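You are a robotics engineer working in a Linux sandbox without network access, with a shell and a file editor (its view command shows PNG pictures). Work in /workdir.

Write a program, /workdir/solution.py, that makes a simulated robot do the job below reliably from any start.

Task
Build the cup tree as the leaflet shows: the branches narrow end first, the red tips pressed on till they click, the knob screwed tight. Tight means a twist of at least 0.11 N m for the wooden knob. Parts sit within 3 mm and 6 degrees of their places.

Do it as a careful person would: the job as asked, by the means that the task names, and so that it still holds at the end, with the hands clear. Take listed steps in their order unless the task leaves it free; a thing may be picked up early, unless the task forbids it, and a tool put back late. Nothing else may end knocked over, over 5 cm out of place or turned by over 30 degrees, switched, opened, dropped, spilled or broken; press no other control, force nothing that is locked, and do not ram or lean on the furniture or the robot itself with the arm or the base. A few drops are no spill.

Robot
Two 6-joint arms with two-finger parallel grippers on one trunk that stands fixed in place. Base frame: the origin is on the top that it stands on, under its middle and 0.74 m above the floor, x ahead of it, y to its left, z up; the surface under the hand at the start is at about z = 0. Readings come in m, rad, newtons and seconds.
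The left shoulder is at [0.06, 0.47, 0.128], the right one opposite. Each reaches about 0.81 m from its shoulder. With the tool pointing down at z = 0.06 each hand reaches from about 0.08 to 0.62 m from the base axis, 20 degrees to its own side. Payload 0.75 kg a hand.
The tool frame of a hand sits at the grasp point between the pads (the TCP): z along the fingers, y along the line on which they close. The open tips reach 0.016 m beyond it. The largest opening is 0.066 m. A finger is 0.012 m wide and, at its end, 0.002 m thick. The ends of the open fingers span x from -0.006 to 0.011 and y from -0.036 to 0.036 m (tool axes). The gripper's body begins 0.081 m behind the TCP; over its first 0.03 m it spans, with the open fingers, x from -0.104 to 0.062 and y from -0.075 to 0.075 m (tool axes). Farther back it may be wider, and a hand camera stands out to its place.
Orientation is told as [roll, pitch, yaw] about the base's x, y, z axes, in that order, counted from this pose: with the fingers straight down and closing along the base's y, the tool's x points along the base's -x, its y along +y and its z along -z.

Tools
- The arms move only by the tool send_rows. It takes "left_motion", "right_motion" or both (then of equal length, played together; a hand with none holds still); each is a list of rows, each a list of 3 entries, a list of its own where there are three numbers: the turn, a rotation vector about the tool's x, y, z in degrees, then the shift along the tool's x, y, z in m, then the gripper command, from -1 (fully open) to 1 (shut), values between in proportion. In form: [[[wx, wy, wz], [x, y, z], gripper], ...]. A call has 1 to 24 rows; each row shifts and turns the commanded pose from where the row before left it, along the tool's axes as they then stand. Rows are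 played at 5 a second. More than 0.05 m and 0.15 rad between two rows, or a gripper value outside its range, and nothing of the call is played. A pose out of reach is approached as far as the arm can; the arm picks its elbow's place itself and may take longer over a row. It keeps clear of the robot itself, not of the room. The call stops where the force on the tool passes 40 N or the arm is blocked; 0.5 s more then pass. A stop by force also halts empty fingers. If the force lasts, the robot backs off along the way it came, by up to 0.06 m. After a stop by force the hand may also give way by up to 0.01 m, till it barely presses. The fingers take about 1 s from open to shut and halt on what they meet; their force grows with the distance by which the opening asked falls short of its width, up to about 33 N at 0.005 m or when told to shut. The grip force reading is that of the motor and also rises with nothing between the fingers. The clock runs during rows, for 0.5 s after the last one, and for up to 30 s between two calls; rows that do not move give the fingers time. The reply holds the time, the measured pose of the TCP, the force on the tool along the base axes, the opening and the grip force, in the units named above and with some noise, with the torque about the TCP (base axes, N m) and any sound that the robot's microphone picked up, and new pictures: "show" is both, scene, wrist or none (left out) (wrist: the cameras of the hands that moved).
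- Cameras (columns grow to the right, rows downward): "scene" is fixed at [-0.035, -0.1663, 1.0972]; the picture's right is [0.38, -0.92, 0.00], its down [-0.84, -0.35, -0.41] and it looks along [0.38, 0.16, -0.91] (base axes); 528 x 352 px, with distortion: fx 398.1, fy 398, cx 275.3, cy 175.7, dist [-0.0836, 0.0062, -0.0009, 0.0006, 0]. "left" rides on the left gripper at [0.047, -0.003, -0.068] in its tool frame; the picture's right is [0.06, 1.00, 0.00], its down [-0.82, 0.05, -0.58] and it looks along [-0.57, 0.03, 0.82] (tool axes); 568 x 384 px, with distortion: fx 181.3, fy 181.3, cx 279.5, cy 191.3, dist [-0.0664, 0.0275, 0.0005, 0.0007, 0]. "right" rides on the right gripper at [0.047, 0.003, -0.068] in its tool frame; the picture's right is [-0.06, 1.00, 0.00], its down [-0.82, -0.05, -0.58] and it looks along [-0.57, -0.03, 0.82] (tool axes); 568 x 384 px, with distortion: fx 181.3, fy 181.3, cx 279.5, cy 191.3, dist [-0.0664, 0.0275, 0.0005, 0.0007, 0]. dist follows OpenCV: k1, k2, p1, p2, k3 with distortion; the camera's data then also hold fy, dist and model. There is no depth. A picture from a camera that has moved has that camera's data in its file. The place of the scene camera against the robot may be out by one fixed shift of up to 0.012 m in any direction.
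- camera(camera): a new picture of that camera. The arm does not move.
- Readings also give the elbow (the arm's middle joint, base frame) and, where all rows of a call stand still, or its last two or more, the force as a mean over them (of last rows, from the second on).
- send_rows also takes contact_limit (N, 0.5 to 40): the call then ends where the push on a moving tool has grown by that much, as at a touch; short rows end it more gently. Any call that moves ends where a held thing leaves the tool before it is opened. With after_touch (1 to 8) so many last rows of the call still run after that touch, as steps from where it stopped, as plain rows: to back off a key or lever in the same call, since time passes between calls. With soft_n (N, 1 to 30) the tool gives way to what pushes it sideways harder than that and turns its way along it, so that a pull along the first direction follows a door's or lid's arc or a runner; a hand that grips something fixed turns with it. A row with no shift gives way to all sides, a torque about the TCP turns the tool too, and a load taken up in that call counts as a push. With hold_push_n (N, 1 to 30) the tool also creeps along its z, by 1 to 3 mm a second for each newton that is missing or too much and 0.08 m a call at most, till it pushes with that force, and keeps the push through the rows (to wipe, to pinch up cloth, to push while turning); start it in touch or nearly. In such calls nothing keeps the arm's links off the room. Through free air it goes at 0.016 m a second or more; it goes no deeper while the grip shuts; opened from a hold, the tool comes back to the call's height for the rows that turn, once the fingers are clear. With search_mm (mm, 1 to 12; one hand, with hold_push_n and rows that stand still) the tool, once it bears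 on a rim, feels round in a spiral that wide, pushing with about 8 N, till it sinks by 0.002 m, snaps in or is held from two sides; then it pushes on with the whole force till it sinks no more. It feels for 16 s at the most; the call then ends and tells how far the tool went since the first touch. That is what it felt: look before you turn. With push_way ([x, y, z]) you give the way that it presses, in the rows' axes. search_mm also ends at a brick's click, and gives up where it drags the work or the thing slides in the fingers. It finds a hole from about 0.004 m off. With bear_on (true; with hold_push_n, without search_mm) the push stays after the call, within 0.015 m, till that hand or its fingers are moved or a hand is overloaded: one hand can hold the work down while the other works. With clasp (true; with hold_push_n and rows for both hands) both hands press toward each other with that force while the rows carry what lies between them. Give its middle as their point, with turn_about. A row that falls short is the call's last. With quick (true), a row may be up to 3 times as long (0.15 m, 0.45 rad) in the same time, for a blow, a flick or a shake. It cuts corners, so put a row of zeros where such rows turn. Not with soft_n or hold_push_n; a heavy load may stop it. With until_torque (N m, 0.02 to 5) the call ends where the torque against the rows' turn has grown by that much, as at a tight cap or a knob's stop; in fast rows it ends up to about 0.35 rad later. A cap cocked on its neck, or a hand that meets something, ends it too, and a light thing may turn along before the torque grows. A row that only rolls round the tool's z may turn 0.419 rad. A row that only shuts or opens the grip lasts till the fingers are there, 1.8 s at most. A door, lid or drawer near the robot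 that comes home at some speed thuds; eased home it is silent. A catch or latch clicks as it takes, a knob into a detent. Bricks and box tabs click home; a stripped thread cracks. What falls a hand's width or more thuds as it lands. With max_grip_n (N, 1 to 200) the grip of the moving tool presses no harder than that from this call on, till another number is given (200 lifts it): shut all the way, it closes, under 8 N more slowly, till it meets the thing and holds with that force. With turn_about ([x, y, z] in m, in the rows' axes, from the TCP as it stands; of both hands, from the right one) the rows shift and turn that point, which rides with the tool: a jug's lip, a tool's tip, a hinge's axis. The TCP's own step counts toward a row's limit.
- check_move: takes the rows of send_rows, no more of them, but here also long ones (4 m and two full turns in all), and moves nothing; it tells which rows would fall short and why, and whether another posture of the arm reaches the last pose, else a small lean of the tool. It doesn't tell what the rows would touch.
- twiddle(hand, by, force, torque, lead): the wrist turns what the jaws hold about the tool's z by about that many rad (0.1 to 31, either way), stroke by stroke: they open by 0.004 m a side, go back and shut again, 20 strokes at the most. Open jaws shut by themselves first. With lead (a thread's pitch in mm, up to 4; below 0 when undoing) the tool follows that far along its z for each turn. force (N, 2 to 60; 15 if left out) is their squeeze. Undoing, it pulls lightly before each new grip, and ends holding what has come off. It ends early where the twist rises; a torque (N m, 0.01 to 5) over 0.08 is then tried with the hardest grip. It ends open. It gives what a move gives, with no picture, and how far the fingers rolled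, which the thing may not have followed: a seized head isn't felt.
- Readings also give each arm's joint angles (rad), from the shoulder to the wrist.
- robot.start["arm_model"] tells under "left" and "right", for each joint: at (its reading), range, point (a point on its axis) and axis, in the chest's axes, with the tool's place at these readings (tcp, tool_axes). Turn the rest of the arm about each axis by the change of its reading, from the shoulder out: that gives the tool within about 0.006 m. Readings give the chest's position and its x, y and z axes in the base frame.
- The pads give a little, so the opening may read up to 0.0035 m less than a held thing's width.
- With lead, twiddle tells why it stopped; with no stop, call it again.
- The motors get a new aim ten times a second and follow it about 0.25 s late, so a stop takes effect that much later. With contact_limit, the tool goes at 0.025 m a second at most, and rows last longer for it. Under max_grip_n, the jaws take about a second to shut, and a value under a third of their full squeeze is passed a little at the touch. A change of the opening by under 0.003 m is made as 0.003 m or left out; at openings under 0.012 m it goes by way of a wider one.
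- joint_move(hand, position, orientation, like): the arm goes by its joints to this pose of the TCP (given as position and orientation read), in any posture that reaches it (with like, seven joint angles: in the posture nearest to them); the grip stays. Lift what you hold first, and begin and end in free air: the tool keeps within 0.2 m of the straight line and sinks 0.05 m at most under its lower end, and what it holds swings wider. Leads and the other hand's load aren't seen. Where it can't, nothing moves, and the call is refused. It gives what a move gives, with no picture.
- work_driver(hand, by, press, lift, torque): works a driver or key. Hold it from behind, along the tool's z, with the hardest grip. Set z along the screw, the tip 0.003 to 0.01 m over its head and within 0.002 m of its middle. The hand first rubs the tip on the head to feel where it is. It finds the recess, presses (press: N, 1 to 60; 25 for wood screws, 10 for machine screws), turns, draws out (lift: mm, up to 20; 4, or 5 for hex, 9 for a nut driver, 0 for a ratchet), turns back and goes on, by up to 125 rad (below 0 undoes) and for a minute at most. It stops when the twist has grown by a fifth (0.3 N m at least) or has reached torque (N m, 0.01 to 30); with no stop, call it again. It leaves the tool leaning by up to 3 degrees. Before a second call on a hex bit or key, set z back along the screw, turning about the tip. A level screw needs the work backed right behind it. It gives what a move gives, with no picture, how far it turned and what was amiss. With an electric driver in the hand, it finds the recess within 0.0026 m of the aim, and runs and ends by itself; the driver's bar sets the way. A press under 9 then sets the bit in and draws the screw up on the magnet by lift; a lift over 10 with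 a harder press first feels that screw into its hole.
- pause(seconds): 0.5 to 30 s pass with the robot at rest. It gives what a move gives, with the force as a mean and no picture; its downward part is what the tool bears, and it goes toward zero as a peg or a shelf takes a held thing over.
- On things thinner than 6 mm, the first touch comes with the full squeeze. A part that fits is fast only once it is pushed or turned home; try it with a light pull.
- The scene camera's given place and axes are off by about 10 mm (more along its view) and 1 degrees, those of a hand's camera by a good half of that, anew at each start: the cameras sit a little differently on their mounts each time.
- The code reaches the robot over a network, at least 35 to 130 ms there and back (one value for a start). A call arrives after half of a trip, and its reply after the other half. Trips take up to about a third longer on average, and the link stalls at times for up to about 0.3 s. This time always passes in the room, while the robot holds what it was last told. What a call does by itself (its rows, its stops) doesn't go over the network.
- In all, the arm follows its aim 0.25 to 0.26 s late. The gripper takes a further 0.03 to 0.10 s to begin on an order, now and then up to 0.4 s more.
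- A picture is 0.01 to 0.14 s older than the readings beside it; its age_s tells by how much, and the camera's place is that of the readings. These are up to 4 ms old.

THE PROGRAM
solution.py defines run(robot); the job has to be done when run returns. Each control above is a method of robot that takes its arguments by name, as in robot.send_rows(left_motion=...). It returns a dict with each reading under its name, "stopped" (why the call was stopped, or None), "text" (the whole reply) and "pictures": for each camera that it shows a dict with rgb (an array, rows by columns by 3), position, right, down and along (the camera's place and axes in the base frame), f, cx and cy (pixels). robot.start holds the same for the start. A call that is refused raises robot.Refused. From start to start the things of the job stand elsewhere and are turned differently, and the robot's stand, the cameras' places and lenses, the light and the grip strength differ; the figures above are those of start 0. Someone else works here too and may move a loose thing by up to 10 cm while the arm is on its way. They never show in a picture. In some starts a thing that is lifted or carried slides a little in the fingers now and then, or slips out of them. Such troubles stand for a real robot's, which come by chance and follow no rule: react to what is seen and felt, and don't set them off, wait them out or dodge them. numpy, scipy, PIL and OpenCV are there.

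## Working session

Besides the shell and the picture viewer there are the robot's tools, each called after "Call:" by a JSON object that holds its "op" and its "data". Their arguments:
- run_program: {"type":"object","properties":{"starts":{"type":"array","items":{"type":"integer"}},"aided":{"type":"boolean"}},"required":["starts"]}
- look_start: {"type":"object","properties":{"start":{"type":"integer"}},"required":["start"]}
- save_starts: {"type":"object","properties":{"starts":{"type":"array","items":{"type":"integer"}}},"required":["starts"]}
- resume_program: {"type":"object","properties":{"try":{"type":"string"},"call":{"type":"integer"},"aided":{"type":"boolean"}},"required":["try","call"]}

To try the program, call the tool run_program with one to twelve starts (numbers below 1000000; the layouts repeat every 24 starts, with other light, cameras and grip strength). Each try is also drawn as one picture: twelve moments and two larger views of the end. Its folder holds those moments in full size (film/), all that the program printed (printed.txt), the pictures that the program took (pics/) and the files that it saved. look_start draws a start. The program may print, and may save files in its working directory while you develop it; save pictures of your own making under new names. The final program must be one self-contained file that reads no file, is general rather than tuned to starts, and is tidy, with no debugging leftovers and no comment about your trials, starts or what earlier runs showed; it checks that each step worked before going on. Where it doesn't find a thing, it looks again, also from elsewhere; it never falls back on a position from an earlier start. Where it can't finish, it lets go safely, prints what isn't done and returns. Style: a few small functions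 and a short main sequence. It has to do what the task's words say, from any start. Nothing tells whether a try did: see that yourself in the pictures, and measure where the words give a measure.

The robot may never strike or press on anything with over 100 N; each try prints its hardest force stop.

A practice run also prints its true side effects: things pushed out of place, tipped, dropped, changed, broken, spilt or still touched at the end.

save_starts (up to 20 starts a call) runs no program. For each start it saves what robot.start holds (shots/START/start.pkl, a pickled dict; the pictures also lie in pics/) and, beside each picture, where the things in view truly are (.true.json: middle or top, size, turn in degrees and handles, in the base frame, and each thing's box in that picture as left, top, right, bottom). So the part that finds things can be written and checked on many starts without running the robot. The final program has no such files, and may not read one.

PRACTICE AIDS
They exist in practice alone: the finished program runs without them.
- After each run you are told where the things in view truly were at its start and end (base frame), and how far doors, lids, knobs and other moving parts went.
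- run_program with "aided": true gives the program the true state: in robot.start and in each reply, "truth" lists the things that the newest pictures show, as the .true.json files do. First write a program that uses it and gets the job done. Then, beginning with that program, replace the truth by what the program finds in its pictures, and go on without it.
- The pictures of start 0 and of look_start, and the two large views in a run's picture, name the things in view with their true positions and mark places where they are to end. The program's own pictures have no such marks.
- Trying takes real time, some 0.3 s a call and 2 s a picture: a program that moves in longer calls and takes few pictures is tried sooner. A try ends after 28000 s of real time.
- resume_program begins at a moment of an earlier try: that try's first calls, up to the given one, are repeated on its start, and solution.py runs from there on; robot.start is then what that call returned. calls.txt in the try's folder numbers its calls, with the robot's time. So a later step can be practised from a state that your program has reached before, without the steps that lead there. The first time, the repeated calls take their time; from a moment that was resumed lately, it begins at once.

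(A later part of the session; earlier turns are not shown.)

```bash
cd /workdir && cat src/a_geom.py src/b_vision.py
```

```text
"""Build the cup tree: four branches, four red tips, then the wooden knob."""
import copy
import itertools

import cv2
import numpy as np
from scipy.optimize import least_squares
from scipy.sparse.csgraph import dijkstra
from scipy.spatial.transform import Rotation

X, Y, Z = np.eye(3)
RNG = np.random.default_rng(0)


class Trouble(Exception):
    """A step did not go as planned."""


# ------------------------------------------------------------------ geometry

def unit(v):
    v = np.asarray(v, float)
    return v / np.maximum(np.linalg.norm(v, axis=-1, keepdims=True), 1e-12)


def norm(v):
    return float(np.linalg.norm(v))


def turn(w):
    return Rotation.from_rotvec(w).as_matrix()


def rotvec(R):
    return Rotation.from_matrix(R).as_rotvec()


def about(axis, angle):
    """Rotation about the x (0), y (1) or z (2) axis, for one angle or an array of them."""
    i, j = (axis + 1) % 3, (axis + 2) % 3
    R = np.zeros(np.shape(angle) + (3, 3))
    R[..., axis, axis] = 1
    R[..., i, i] = R[..., j, j] = np.cos(angle)
    R[..., j, i] = np.sin(angle)
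    R[..., i, j] = -R[..., j, i]
    return R


def swing(a, b):
    """The least rotation that takes direction a to direction b."""
    c = np.cross(a, b)
    return turn(unit(c) * np.arctan2(norm(c), a @ b))


def wrap(angle, period=2 * np.pi):
    return (angle + period / 2) % period - period / 2


def heading(angle):
    return np.array([np.cos(angle), np.sin(angle), 0.0])


class Pose:
    """A rigid placement; a @ b chains two, a @ points carries points."""

    def __init__(self, p=(0, 0, 0), R=np.eye(3)):
        self.p, self.R = np.array(p, float), np.array(R, float)

    def __matmul__(self, other):
        if isinstance(other, Pose):
            return Pose(self.R @ other.p + self.p, self.R @ other.R)
        return np.asarray(other, float) @ self.R.T + self.p

    def __add__(self, shift):
        return Pose(self.p + shift, self.R)

    @property
    def inv(self):
        return Pose(-self.p @ self.R, self.R.T)

    @property
    def z(self):
        return self.R[:, 2]

    def turned(self, R, pivot):
        return Pose(pivot + R @ (self.p - pivot), R @ self.R)

    def towards(self, other, share):
        w = rotvec(self.R.T @ other.R)
        return Pose(self.p + share * (other.p - self.p), self.R @ turn(share * w))

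    def gap(self, other):
        return norm(other.p - self.p), norm(rotvec(self.R.T @ other.R))


# ---------------------------------------------------------------- kinematics

UPPER_ARM, UPPER_BEND, FOREARM, WRIST_TO_TCP = 0.3059, 0.196, 0.3, 0.1997
JOINT_LOW = np.array([-3.05, -1.81, 0.035, -3.05, -1.83, -3.05])
JOINT_HIGH = np.array([3.05, 1.22, 3.10, 3.05, 2.199, 3.05])
FLANGE = about(1, np.pi / 2)
FINGERS_DOWN = np.diag([-1.0, 1.0, -1.0])


class Linkage:
    """The six-joint arm on one side; the left one mirrors the right.
    `offsets` (of the joints) and `bias` (of the tool) tell how it differs from its readings."""

    def __init__(self, side):
        self.mirror = -1 if side == "left" else 1
        self.shoulder = np.array([0.06, -0.47 * self.mirror, 0.128])
        self.offsets, self.bias = np.zeros(6), Pose()

    def links(self, postures):
        """Elbow, wrist, tool position and tool axes for one posture or an array of them."""
        q = (postures + self.offsets).T
        waist = about(2, self.mirror * q[0])
        elbow = self.shoulder + UPPER_ARM * (waist @ about(1, q[1] + UPPER_BEND))[..., 2]
        fore = waist @ about(1, q[1] + q[2] - np.pi / 2)
        wrist = elbow + FOREARM * fore[..., 0]
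        R = fore @ about(0, self.mirror * q[3]) @ about(1, q[4]) @ about(0, self.mirror * q[5]) @ FLANGE
        return elbow, wrist, wrist + R @ (WRIST_TO_TCP * Z + self.bias.p), R @ self.bias.R

    def tool(self, q):
        return Pose(*self.links(q)[2:])

    def joints(self, pose):
        """Joint readings for a tool pose, or None beyond the arm's length."""
        pose = pose @ self.bias.inv
        w = pose.p - WRIST_TO_TCP * pose.z - self.shoulder
        out, span = np.hypot(w[0], w[1]), norm(w)
        if not 0.05 < span < UPPER_ARM + FOREARM - 1e-4:
            return None
        waist = np.arctan2(w[1], w[0])
        up = np.arctan2(out, w[2]) - np.arccos((UPPER_ARM ** 2 + span ** 2 - FOREARM ** 2) / (2 * UPPER_ARM * span))
        fore = np.arctan2(UPPER_ARM * np.cos(up) - w[2], out - UPPER_ARM * np.sin(up))
        M = (about(2, waist) @ about(1, fore)).T @ pose.R @ FLANGE.T
        q = [self.mirror * waist, up - UPPER_BEND, fore + np.pi / 2 - up + UPPER_BEND,
             self.mirror * np.arctan2(M[1, 0], -M[2, 0]), np.arccos(np.clip(M[0, 0], -1, 1)),
             self.mirror * np.arctan2(M[0, 1], M[0, 2])]
        return q - self.offsets

    def ease(self, postures):
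        """How far (about rad) the worst of these postures is from limits and singular postures."""
        if postures is None:
            return -1.0
        q = np.atleast_2d(postures)
        off_waist = np.linalg.norm((self.links(q)[1] - self.shoulder)[:, :2], axis=1)
        margins = [q - JOINT_LOW, JOINT_HIGH - q, q[:, 2] - 0.38, q[:, 4] - 0.25, 2.5 - abs(q[:, 3]), 5 * (off_waist - 0.1)]
        return min(margin.min() for margin in margins)

    def through(self, poses):
        """Postures for a run of poses, or None if one is out of reach or the wrist would flip."""
        postures = [self.joints(pose) for pose in poses]
        if any(q is None for q in postures) or abs(np.diff(postures, axis=0)).max(initial=0) > 1:
            return None
        return np.array(postures)


# ------------------------------------------------- pictures and edge fitting

class View:
    """A picture with its camera's pose; `blind` marks pixels to leave out."""

    def __init__(self, picture, pose):
        self.rgb = cv2.GaussianBlur(picture["rgb"].astype(np.float32), (0, 0), 0.5)
        self.pose = pose
        self.focus = np.array([picture["f"], picture.get("fy", picture["f"])])
        self.centre = np.array([picture["cx"], picture["cy"]])
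        self.lens = np.array(picture.get("dist", np.zeros(5)), float)
        self.blind = np.zeros(self.rgb.shape[:2], np.uint8)

    def moved_to(self, pose):
        """The same picture with another camera pose."""
        other = copy.copy(self)
        other.pose = pose
        return other

    def _pixel(self, xy):
        k1, k2, p1, p2, k3 = self.lens[:5]
        x, y = xy[..., 0], xy[..., 1]
        r2 = np.minimum(x * x + y * y, 6.0)
        scale = 1 + r2 * (k1 + r2 * (k2 + r2 * k3))
        bent = np.stack([x * scale + 2 * p1 * x * y + p2 * (r2 + 2 * x * x),
                         y * scale + 2 * p2 * x * y + p1 * (r2 + 2 * y * y)], -1)
        return bent * self.focus + self.centre

    def project(self, points):
        c = (np.asarray(points) - self.pose.p) @ self.pose.R
        return self._pixel(c[..., :2] / np.maximum(c[..., 2:], 1e-3))

    def ray(self, uv):
        xy = (np.asarray(uv, float) - self.centre) / self.focus
        for _ in range(20):
            xy = xy + 0.7 * (uv - self._pixel(xy)) / self.focus
        return unit(np.concatenate([xy, np.ones_like(xy[..., :1])], -1) @ self.pose.R.T)

    def at_height(self, uv, z):
        ray = self.ray(uv)
        return self.pose.p + ray * (z - self.pose.p[2]) / np.minimum(ray[..., 2:], -1e-3)

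    def shows(self, uv):
        rows, columns = self.blind.shape
        u, v = np.round(np.clip(uv, -9, 9999)).astype(int).T
        inside = (u > 1) & (v > 1) & (u < columns - 2) & (v < rows - 2)
        return (inside & (self.blind[v * inside, u * inside] == 0)).T


def sample(image, uv):
    uv = uv.astype(np.float32)
    return cv2.remap(image, uv[..., 0], uv[..., 1], cv2.INTER_LINEAR, borderMode=cv2.BORDER_REPLICATE)


def beyond(excess):
    """Signed distance from a solid, given how far a point lies outside each pair of its faces."""
    return np.sqrt((np.maximum(excess, 0) ** 2).sum(-1)) + np.minimum(excess.max(-1), 0)


class Block:
    """A box with its middle at `pose`."""

    def __init__(self, pose, size):
        self.pose, self.size = pose, np.array(size, float)

    def distance(self, points):
        return beyond(abs((points - self.pose.p) @ self.pose.R) - self.size / 2)


class Rod:
    """A solid cylinder from `start` to `end`. Its sides and the listed rings
    (place along it from 0 to 1, radius, shade) show as edges. A shade of +1 says
    that the outside is the brighter, 0 that it may be either."""

    def __init__(self, start, end, radius, shade=0, rings=(), step=0.003):
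        self.start, self.end = np.array(start, float), np.array(end, float)
        self.radius, self.shade, self.rings, self.step = radius, shade, rings, step
        self.length, self.axis = norm(self.end - self.start), unit(self.end - self.start)

    def placed(self, pose):
        return Rod(pose @ self.start, pose @ self.end, self.radius, self.shade, self.rings, self.step)

    def distance(self, points):
        w = points - (self.start + self.end) / 2
        along = w @ self.axis
        across = np.sqrt(np.maximum((w * w).sum(-1) - along ** 2, 0))
        return beyond(np.stack([abs(along) - self.length / 2, across - self.radius], -1))

    def edges(self, eye):
        """Rows of point, tangent, outward direction and shade, as seen from `eye`."""
        away = eye - self.start - self.axis * ((eye - self.start) @ self.axis)
        u = unit(away + 1e-9 * np.cross(self.axis, [0.6, 0.7, 0.2]))
        v = np.cross(self.axis, u)
        c = min(self.radius / max(norm(away), 1e-9), 1.0)
        n = int(self.length / self.step) if c < 1 else 0
        along = self.start + np.outer((np.arange(n) + 0.5) / max(n, 1), self.end - self.start)
        rows = [np.c_[along + self.radius * out, np.tile(np.r_[self.axis, out, self.shade], (n, 1))]
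                for out in (c * u + s * np.sqrt(1 - c * c) * v for s in (1, -1))]
        for place, radius, shade in self.rings:
            n = int(np.clip(2800 * radius, 16, 90))
            t = np.arange(n)[:, None] * 2 * np.pi / n
            out = np.cos(t) * u + np.sin(t) * v
            middle = self.start + place * (self.end - self.start)
            rows.append(np.c_[middle + radius * out, np.cross(self.axis, out), out, np.full(n, shade)])
        return np.vstack(rows)

    def hides(self, points, eye, swell=-0.0003):
        w, d = points - self.start, eye - points
        wa, da = w @ self.axis, d @ self.axis + 1e-12
        wp, dp = w - np.outer(wa, self.axis), d - np.outer(da, self.axis)
        a, b = (dp * dp).sum(1) + 1e-12, (wp * dp).sum(1)
        disc = b * b - a * ((wp * wp).sum(1) - (self.radius + swell) ** 2)
        root = np.sqrt(np.maximum(disc, 0))
        t0, t1 = (-swell - wa) / da, (self.length + swell - wa) / da
        enter = np.maximum(np.maximum((-b - root) / a, np.minimum(t0, t1)), 0)
        leave = np.minimum(np.minimum((-b + root) / a, np.maximum(t0, t1)), 1)
        return (disc > 0) & (leave > enter)


class Line:
    """A straight edge that hides nothing."""

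    def __init__(self, start, end, outward, count, shade=1):
        t = np.linspace(0.08, 0.95, count)[:, None]
        self.rows = np.c_[start + t * (end - start), np.tile(np.r_[unit(end - start), outward, shade], (count, 1))]

    def edges(self, eye):
        return self.rows

    def hides(self, points, eye):
        return np.zeros(len(points), bool)


def outline(view, shape, pose, blockers=()):
    """The shape's visible edge points: place, pixel, outward normal in the picture, shade."""
    eye = pose.inv @ view.pose.p
    rows = np.vstack([part.edges(eye) for part in shape])
    rows = rows[~np.any([part.hides(rows[:, :3], eye) for part in shape], 0)]
    points = pose @ rows[:, :3]
    uv = view.project(points)
    keep = view.shows(uv)
    for rod in blockers:
        keep &= ~rod.hides(points, view.pose.p, swell=0.0015)
    rows, points, uv = rows[keep], points[keep], uv[keep]
    normal = unit(view.project(points + 1e-4 * rows[:, 3:6] @ pose.R.T) - uv)[:, ::-1] * [1, -1]
    outward = view.project(points + 1e-4 * rows[:, 6:9] @ pose.R.T) - uv
    normal *= np.where((outward * normal).sum(1) < 0, -1, 1)[:, None]
    return points, uv, normal, rows[:, 9]


def contrast(view, uv, normal, shade, reach):
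    """Edge strength (0 to 1) at half-pixel steps across each edge point."""
    across = np.arange(-reach - 1, reach + 1.01, 0.5)[None, :, None] * normal[:, None]
    tangent = normal[:, ::-1] * [-1, 1]
    line = sum(sample(view.rgb, (uv + s * tangent)[:, None] + across) for s in (-1, 0, 1)) / 3
    step = line[:, 4:] - line[:, :-4]
    level = cv2.blur(line.mean(2), (13, 1))[:, 2:-2] + 12
    strength = np.linalg.norm(step, axis=2) / level
    strength *= np.where(shade[:, None] * step.mean(2) < 0, 0.3, 1)
    return strength / (strength + 0.25)


def freedom(shifts=(), turns=()):
    """The motions a fit may use, each given as one standard deviation."""
    return np.array([np.r_[s, 0, 0, 0] for s in shifts] + [np.r_[0, 0, 0, t] for t in turns]).T


class Fit:
    """Moves a guessed pose until the edges of a shape lie on edges of pictures.
    `sights` lists (view, shape, blockers); `free` comes from freedom()."""

    def __init__(self, sights, guess, pivot, free, search=(12, 5)):
        self.sights, self.guess, self.pivot, self.free = sights, guess, np.array(pivot, float), free
        self.x = np.zeros(free.shape[1])
        self.match, self.count = 0.0, 0
        for k, reach in enumerate(search):
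            self._search(reach, reach / search[0])
        for blur in (1.8, 1.3, 1.0, 0.8, 0.7):
            self._refine(blur)
        self.pose = self._pose(self.x)

    def _pose(self, x):
        twist = self.free @ x
        return self.guess.turned(turn(twist[3:]), self.pivot) + twist[:3]

    def _measure(self, reach):
        pose = self._pose(self.x)
        pivot = self.pivot + (self.free @ self.x)[:3]
        slopes, strengths = [np.zeros((0, len(self.x)))], [np.zeros((0, 4 * reach + 1))]
        for view, shape, blockers in self.sights:
            points, uv, normal, shade = outline(view, shape, pose, blockers)
            if len(points):
                moves = [t[:3] + np.cross(t[3:], points - pivot) for t in self.free.T]
                slopes.append(np.stack([((view.project(points + 0.01 * m) - uv) * normal).sum(1) * 100 for m in moves], 1))
                strengths.append(contrast(view, uv, normal, shade, reach))
        return np.vstack(slopes), np.vstack(strengths)

    def _search(self, reach, width):
        slope, strength = self._measure(reach)
        if len(slope) < 8:
            return
        strength = cv2.GaussianBlur(strength, (0, 0), sigmaX=reach / 5, sigmaY=0.01)
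        strength[:, [0, -1]] = strength.mean(1, keepdims=True)
        tries = np.vstack([0 * self.x, RNG.normal(size=(500 * len(self.x), len(self.x))) * 1.2 * width])
        for _ in range(5):
            at = np.clip(np.round(2 * (tries @ slope.T + reach)).astype(int), 0, 4 * reach)
            score = 2 * strength[np.arange(len(slope)), at].sum(1) - 0.5 * ((tries + self.x) ** 2).sum(1)
            best = tries[np.argsort(-score)[:30]]
            mix = RNG.normal(size=(600, len(best))) / np.sqrt(len(best))
            tries = np.vstack([best, best[RNG.integers(10, size=600)] + 0.7 * mix @ (best - best.mean(0))])
        self.x = self.x + best[0]

    def _refine(self, blur):
        slope, strength = self._measure(4)
        before, here, after = strength[:, :-2], strength[:, 1:-1], strength[:, 2:]
        peak = (here >= before) & (here > after)
        at = np.arange(-3.5, 3.6, 0.5) + peak * 0.25 * (before - after) / np.minimum(before - 2 * here + after, -1e-9)
        weight = peak * here ** 2 * np.exp(-0.5 * (at / blur) ** 2)
        total = weight.sum(1)
        offset, trust = (weight * at).sum(1) / (total + 1e-9), total / (total + 0.08)
        normal = slope.T @ (slope * trust[:, None]) + np.eye(len(self.x))
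        self.x = self.x + np.linalg.solve(normal, slope.T @ (trust * offset) - self.x)
        self.spread = self.free @ np.linalg.inv(normal) @ self.free.T
        self.count, self.match = len(trust), trust.sum() / max(len(trust), 1)
```

```bash
cd /workdir && cat src/c_parts.py src/e_hand.py src/f_plan.py src/dev.py
```

```text
# ----------------------------------------------------------------- the parts

BASE_RADIUS, POST_TOP, STUD_TOP = 0.065, 0.2, 0.211
BRANCH_LENGTH, BRANCH_RADIUS, NARROW_LENGTH, NARROW_RADIUS = 0.09, 0.0062, 0.022, 0.0051
SLANT = np.radians(44.5)
STAND_MIDDLE = 0.1 * Z


def socket(k):
    """The mouth of socket k in the stand's frame: z points out of it, x up towards the post."""
    R = about(2, k * np.pi / 2) @ about(1, SLANT) @ about(2, np.pi)
    return Pose(0.0315 * heading(k * np.pi / 2) + (0.1559 if k % 2 else 0.1008) * Z, R)


SOCKETS = [socket(k) for k in range(4)]
STAND = [Rod(0 * Z, 0.0065 * Z, BASE_RADIUS, rings=[(0, BASE_RADIUS, 1), (1, BASE_RADIUS, 0)], step=1),
         Rod(0.0065 * Z, 0.0195 * Z, 0.015, rings=[(1, 0.015, 0)], step=0.006),
         Rod(0.02 * Z, POST_TOP * Z, 0.0109, rings=[(1, 0.0109, 0)], step=0.004),
         Rod(POST_TOP * Z, STUD_TOP * Z, 0.0035, rings=[(1, 0.0035, 0)])]
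STAND += [Rod(z * Z, (z + 0.0292) * Z, 0.013, 1, [(0, 0.013, 0), (1, 0.013, 0)]) for z in (0.0556, 0.1114)]
STAND += [Rod(s.p - 0.04 * s.z, s.p, 0.0084, 1, [(1, 0.0084, 0), (1, 0.0052, 1)], 0.002) for s in SOCKETS]

# A branch's frame sits at its narrow end, with z towards the wide one.
BRANCH = [Rod(0 * Z, NARROW_LENGTH * Z, NARROW_RADIUS, rings=[(0, NARROW_RADIUS, 0)], step=0.002),
          Rod((NARROW_LENGTH + 0.004) * Z, BRANCH_LENGTH * Z, BRANCH_RADIUS,
              rings=[(1, BRANCH_RADIUS, 0), (1, BRANCH_RADIUS - 0.001, 1)])]

# The frames of a tip and of the knob sit in their open ends, with z towards their tops.
TIP = [Rod(0 * Z, 0.015 * Z, 0.009, rings=[(0, 0.009, 0), (1, 0.009, 0)], step=0.0012),
       Rod(0.015 * Z, 0.019 * Z, 0.004, rings=[(1, 0.004, 0)], step=1)]
KNOB = [Rod(0 * Z, 0.013 * Z, 0.0115, rings=[(0, 0.0115, 0)], step=0.002),
        Rod(0.018 * Z, 0.03 * Z, 0.017, rings=[(0, 0.017, 0), (1, 0.017, 0)], step=0.002),
        Rod(0.03 * Z, 0.035 * Z, 0.011, rings=[(1, 0.011, 0)], step=1)]

# Per finger: corners of its tip (camera side first), then a point far back on the edge from each.
FINGER_POINTS = {-1: np.array([[8.9, 0.55, 17.7], [-0.75, -0.05, 16.2], [15.2, 15.6, -15], [-19.9, 5.3, -35]]) / 1000,
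                 1: np.array([[9.15, 0.5, 17.35], [-0.55, -0.15, 15.95], [15.95, 13.8, -15], [-18.6, 4.9, -35]]) / 1000}
PAD = np.array([0.0035, 0, 0.006])


def finger_points(side, opening):
    return (FINGER_POINTS[side] + Y * opening / 2) * [1, side, 1]


def finger_shape(opening):
    lines = []
    for side in (-1, 1):
        near, far, near_back, far_back = finger_points(side, opening)
        lines += [Line(near, near_back, X + side * Y, 16), Line(near, far, Z - side * Y, 6),
                  Line(far, far_back, -X - side * Y, 16)]
    return lines


def blank_fingers(view):
    """Mark the pixels that the fingers cover."""
    rows, columns = view.blind.shape
    for side, border in ((-1, 0), (1, columns)):
        near, far, near_back, far_back = view.project(view.tool @ finger_points(side, view.opening))
        low = far + (far_back - far) * (rows - far[1]) / max(far_back[1] - far[1], 1)
        corners = [near, far, low, (border, rows), (border, near_back[1] - 12), near_back]
        cv2.fillPoly(view.blind, [np.round(corners).astype(np.int32)], 1)
    view.blind = cv2.dilate(view.blind, np.ones((5, 5), np.uint8))


# ------------------------------------------------------------------ the hand

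FULL_OPENING = 0.066
JOINT_PLAY = np.array([1.7, 5.5, 5.5, 2.2, 1.9, 1.9]) / 1000
ARM_ERRORS = np.repeat([0.006, 0.035, 0.002, 0.006], 3)
ARM_NOISE = np.diag(np.repeat([0.0005, 0.003], 3) ** 2)


def picture_pose(picture):
    axes = np.c_[picture["right"], picture["down"], picture["along"]]
    return Pose(picture["position"], Rotation.from_matrix(axes).as_matrix())


def straight(start, goal, step=0.02):
    """Poses on the straight way from start to goal, both included."""
    shift, angle = start.gap(goal)
    n = max(1, int(np.ceil(max(shift / step, angle / 0.1))))
    return [start.towards(goal, k / n) for k in range(n + 1)]


class Hand:
    """One arm with its gripper and camera. `aim` is the posture it was last told, `q` the one it reads."""

    def __init__(self, robot, side):
        self.robot, self.side = robot, side
        self.motors, self.arm = Linkage(side), Linkage(side)
        self.read(robot.start)
        self.forget_aim()
        self.camera = self.pose.inv @ picture_pose(robot.start["pictures"][side])
        self.grip = 1 - 2 * min(self.opening / FULL_OPENING, 1)
        self.hold = None

    @property
    def pose(self):
        return self.arm.tool(self.q)

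    @property
    def aimed(self):
        return self.arm.tool(self.aim)

    def read(self, reply):
        self.reply = reply
        self.q = np.delete(reply[self.side + "_joint angles"], 2)
        self.force = np.array(reply[self.side + "_force"])
        self.opening = reply[self.side + "_grip_width"]
        return reply

    def forget_aim(self):
        self.aim, self.slack = self.q.copy(), np.zeros(6)

    def play(self, postures, **options):
        """Send one row for each posture. False if the arm stopped or fell short."""
        for first in range(0, len(postures), 24):
            rows, before, told = [], self.q, self.aim
            for q in postures[first:first + 24]:
                step = self.motors.tool(self.aim).inv @ self.motors.tool(q)
                rows.append([np.degrees(rotvec(step.R)).tolist(), step.p.tolist(), float(self.grip)])
                self.aim = q
            reply = self.read(self.robot.send_rows(**{self.side + "_motion": rows}, **options))
            if reply["stopped"] or "out of reach" in reply["text"]:
                self.forget_aim()
                return False
            moved = self.q - before
            self.slack = np.clip(self.slack + (self.aim - told - moved) / JOINT_PLAY, -1, 1)
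            self.slack = np.where(abs(moved) > 0.004, np.sign(moved), self.slack)
        return True

    def follow(self, corners, **options):
        """Go through these postures, along straight lines in joint space."""
        postures = []
        for a, b in zip([self.aim] + list(corners), corners):
            for n in itertools.count(1):
                line = np.linspace(a, b, n + 1)
                poses = [self.motors.tool(q) for q in line]
                if (np.max([p.gap(q) for p, q in zip(poses, poses[1:])], 0) < [0.04, 0.135]).all():
                    break
            postures += list(line[1:])
        return self.play(postures, **options)

    def slide(self, goal, step=0.02, **options):
        """Move the commanded pose straight to the goal."""
        postures = self.arm.through(straight(self.aimed, goal, step))
        if self.arm.ease(postures) < -0.06:
            raise Trouble("the %s hand cannot go that way" % self.side)
        return self.play(postures[1:], **options)

    def shift(self, by, step=0.02, **options):
        return self.slide(self.aimed + by, step, **options)

    def steer(self, goal, step=0.015, **options):
        """Move the measured pose straight to the goal, allowing for the joints' friction."""
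        wanted = self.arm.joints(goal)
        if wanted is None:
            raise Trouble("the %s hand cannot reach that far" % self.side)
        error = wanted - self.q
        way = np.where(abs(error) > 0.0011, np.sign(error), 0)
        change = abs(way) * (error + JOINT_PLAY * (way - self.slack))
        return self.slide(self.arm.tool(self.aim + change), step, **options)

    def settle(self, goal, point=PAD, within=0.0008, tries=5):
        """Steer until a point that rides with the tool is where the goal puts it."""
        for _ in range(tries):
            if norm(self.pose @ point - goal @ point) < within and self.pose.gap(goal)[1] < 0.012:
                break
            if not self.steer(goal):
                raise Trouble("the %s hand was stopped" % self.side)

    def set_opening(self, width, **options):
        self.grip = float(np.clip(1 - 2 * width / FULL_OPENING, -1, 1))
        self.play([self.aim], **options)

    def look(self):
        """A new picture from the hand's camera."""
        picture = self.robot.camera(camera=self.side)["pictures"][self.side]
        view = View(picture, self.pose @ self.camera)
        view.tool, view.q, view.opening = self.pose, self.q, self.opening
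        blank_fingers(view)
        return view

    def calibrate_camera(self, views):
        """Find the camera's true place on the hand from the fingers in its pictures."""
        sights = []
        for view in views:
            local = view.moved_to(self.camera)
            local.blind = 0 * view.blind
            sights.append((local, finger_shape(view.opening), ()))
        free = freedom((self.camera.R * [0.0035, 0.0035, 0.007]).T, 0.006 * np.eye(3))
        fit = Fit(sights, Pose(), self.camera.p, free, search=(45, 18, 7))
        if fit.match > 0.55:
            self.camera = fit.pose.inv @ self.camera
        return fit

    def calibrate_arm(self, sightings, stand):
        """Fit the arm's errors to sightings of the stand: (posture, stand in the tool's frame, spread).
        Returns the stand's pose."""
        def errors(x):
            e = x[:12] * ARM_ERRORS
            self.arm.offsets, self.arm.bias = e[:6], Pose(e[6:9], turn(e[9:]))
            upright = Pose(stand.p + 0.03 * np.r_[x[12:14], 0], stand.R @ about(2, 0.2 * x[14]))
            rows = [x]
            for q, seen, spread in sightings:
                found = self.arm.tool(q) @ seen
                miss = np.r_[found @ STAND_MIDDLE - upright @ STAND_MIDDLE, rotvec(found.R @ upright.R.T)]
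                rows.append(np.linalg.solve(np.linalg.cholesky(spread + ARM_NOISE), miss))
            return np.concatenate(rows), upright
        return errors(least_squares(lambda x: errors(x)[0], np.zeros(15), loss="soft_l1", f_scale=2).x)[1]


# ------------------------------------------------------------- finding a way

# Spheres (x, y, z, radius) that cover the gripper's body, and those of one finger.
BODY_SPHERES = np.array(
    [(x, y, -0.103, 0.024) for x in (-0.035, 0, 0.036) for y in (-0.053, -0.018, 0.018, 0.053)]
    + [(x, y, z, 0.027) for x in (-0.08, -0.055) for y in (-0.02, 0.02) for z in (-0.106, -0.135, -0.16)]
    + [(0.045, 0, -0.085, 0.022), (0, 0, -0.145, 0.055), (0, 0, -0.2, 0.048)])
FINGER_SPHERES = np.array([(0.0015, 0.002, 0.013, 0.004), (0.0065, 0.002, 0.013, 0.004), (0.003, 0.004, 0.005, 0.007),
                           (0.002, 0.005, -0.005, 0.01), (0, 0.007, -0.018, 0.014), (-0.002, 0.01, -0.037, 0.02),
                           (-0.002, 0.012, -0.06, 0.026)])
JOINT_WEIGHT = np.array([0.45, 0.45, 0.35, 0.16, 0.2, 0.1])
ROOM = 0.022


class Space:
    """The room that one arm has among obstacles, with this opening and what the hand holds."""

    def __init__(self, arm, obstacles, opening, carried=()):
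        self.arm, self.obstacles = arm, obstacles
        fingers = [(FINGER_SPHERES + [0, opening / 2, 0, 0]) * [1, side, 1, 1] for side in (-1, 1)]
        self.spheres = np.vstack([BODY_SPHERES, *fingers, *carried])

    def clearance(self, postures):
        """The least distance to the table or an obstacle for each posture."""
        elbow, wrist, p, R = self.arm.links(np.atleast_2d(postures))
        links = [elbow + (wrist - elbow) * t for t in (0, 0.2, 0.4, 0.6, 0.8)]
        centres = np.concatenate([p[:, None] + self.spheres[:, :3] @ R.transpose(0, 2, 1), np.stack(links, 1)], 1)
        radii = np.r_[self.spheres[:, 3], [0.048] * len(links)]
        gaps = [centres[..., 2]] + [thing.distance(centres) for thing in self.obstacles]
        return (np.min(gaps, 0) - radii).min(1)

    def room(self, poses):
        """Postures for a run of poses and the least clearance on it; -1 where the arm is not at ease."""
        postures = self.arm.through(poses)
        return postures, self.clearance(postures).min() if self.arm.ease(postures) > 0.04 else -1

    def route(self, start, goal):
        """The corners of a short clear way between two postures."""
        ends = np.array([start, goal])
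        slack = np.minimum(self.clearance(ends) - 0.002, ROOM)

        def clear(a, b):
            line = np.linspace(a, b, 2 + int(norm((b - a) * JOINT_WEIGHT) / 0.01))
            from_ends = np.linalg.norm((line[:, None] - ends) * JOINT_WEIGHT, axis=2)
            needed = np.minimum((slack + 0.15 * from_ends).min(1), ROOM)
            return self.arm.ease(line) > min(self.arm.ease(ends), 0.03) - 0.02 and (self.clearance(line) > needed).all()

        if clear(start, goal):
            return [goal]
        for spread in (0.25, 0.5, 0.8):
            nodes = np.vstack([ends, self._waypoints(ends, spread)])
            length = np.linalg.norm((nodes[:, None] - nodes) * JOINT_WEIGHT, axis=2) + 0.02
            checked = set()
            for _ in range(150):
                way, before = [1], dijkstra(length, indices=0, return_predecessors=True)[1]
                while way[0] > 0:
                    way.insert(0, before[way[0]])
                if way[0] < 0:
                    break
                for i, j in zip(way, way[1:]):
                    if (i, j) not in checked and not clear(nodes[i], nodes[j]):
                        length[i, j] = length[j, i] = 0
                        break
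                    checked.add((i, j))
                else:
                    return list(nodes[way[1:]])
        raise Trouble("no clear way for the arm")

    def _waypoints(self, ends, spread):
        backed = [self.arm.joints(pose + far * way) for pose in map(self.arm.tool, ends)
                  for way in (Z, -pose.z, unit(Z - pose.z)) for far in (0.03, 0.07, 0.13)]
        between = ends[0] + RNG.random((80, 1)) * (ends[1] - ends[0]) + spread * RNG.normal(size=(80, 6))
        nodes = np.array([q for q in backed + list(between) if self.arm.ease(q) > 0.03] + [ends[0]])
        return nodes[self.clearance(nodes) > ROOM / 2][:45]


# ---- dev only
import pickle
np.set_printoptions(suppress=True, linewidth=200)
SH=[]
def mm(v,k=1): return np.round(1000*np.asarray(v),k)
def deg(v): return np.round(np.degrees(v),1)
def truth(r,name): return [t for t in r.get('truth',[]) if name in t['name']]
def notes(r): return [l for l in r['text'].split('\n') if not any(l.startswith(a) for a in('time','left_','right_','chest','left joints','right joints','stops so far'))]
class Spy:
    def __init__(s,robot): s.r=robot; s.start=robot.start; s.Refused=robot.Refused; s.last=robot.start; s.n=0; s.tag=''; s.truth=robot.start.get('truth',[]); s.moves=[]
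    def __getattr__(s,name):
        def call(**k):
            r=getattr(s.r,name)(**k); s.n+=1
            if name=='camera':
                s.truth=r.get('truth',[]); SH.append((f'{s.tag}#{s.n}',k['camera'],{**{a:b for a,b in s.last.items() if a!='pictures'},**r}))
            elif name!='check_move':
                s.last=r; t=notes(r)
                if t: print('   NOTE',s.n,name,[x[:230] for x in t])
            return r
        return call
def save(extra=None):
    pickle.dump(SH,open('shots.pkl','wb')); pickle.dump(extra,open('log.pkl','wb'))
def frame(z,xhint):
    z=unit(z); y=unit(np.cross(z,xhint)); return np.c_[np.cross(y,z),y,z]
def sph(az,tilt): az,tilt=np.radians([az,tilt]); return np.array([np.sin(tilt)*np.cos(az),np.sin(tilt)*np.sin(az),np.cos(tilt)])
def viewpose(target,az,tilt,dist,row=150):
    v=-sph(az,tilt); R=frame(v,sph(az,tilt+90))@about(1,np.arctan2(0.57,0.82)+np.arctan((row-191)/181.))
    return Pose(np.asarray(target)-v*dist-R@[0.047,0,-0.068],R)
def jump(h,goal): return h.play(h.arc(h.arm.joints(h.aim),h.arm.joints(goal)))
def draw(view,shape,pose,blockers=(),box=(190,0,190,260),sc=3,img=None):
    x,y,w,h=box
    if img is None:
        img=cv2.resize(view.rgb[y:y+h,x:x+w,::-1],None,fx=sc,fy=sc,interpolation=cv2.INTER_CUBIC); img=(255*(np.clip(img,0,255)/255.)**0.7).astype(np.uint8)
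    for q in (outline(view,shape,pose,blockers)[1]-[x,y]+.5)*sc-.5: cv2.circle(img,tuple(int(round(a)) for a in q),1,(0,0,255),-1)
    return img
MOVES=[]
def _hook():
    old=Hand.play
    def play(h,postures,**k):
        ok=old(h,postures,**k); MOVES.append((h.side,h.reply['time'],h.aim.copy(),h.q.copy(),np.r_[h.force,h.reply[h.side+'_wrist_torque']],ok,dict(k))); return ok
    Hand.play=play
_hook()
def save(extra=None):
    pickle.dump(SH,open('shots.pkl','wb')); pickle.dump(extra,open('log.pkl','wb')); pickle.dump(MOVES,open('moves.pkl','wb'))
def resumed(robot):
    robot=Spy(robot); r=robot.pause(seconds=.5); robot.start={**r,'pictures':{s:robot.camera(camera=s)['pictures'][s] for s in('left','right')}}; return robot
```

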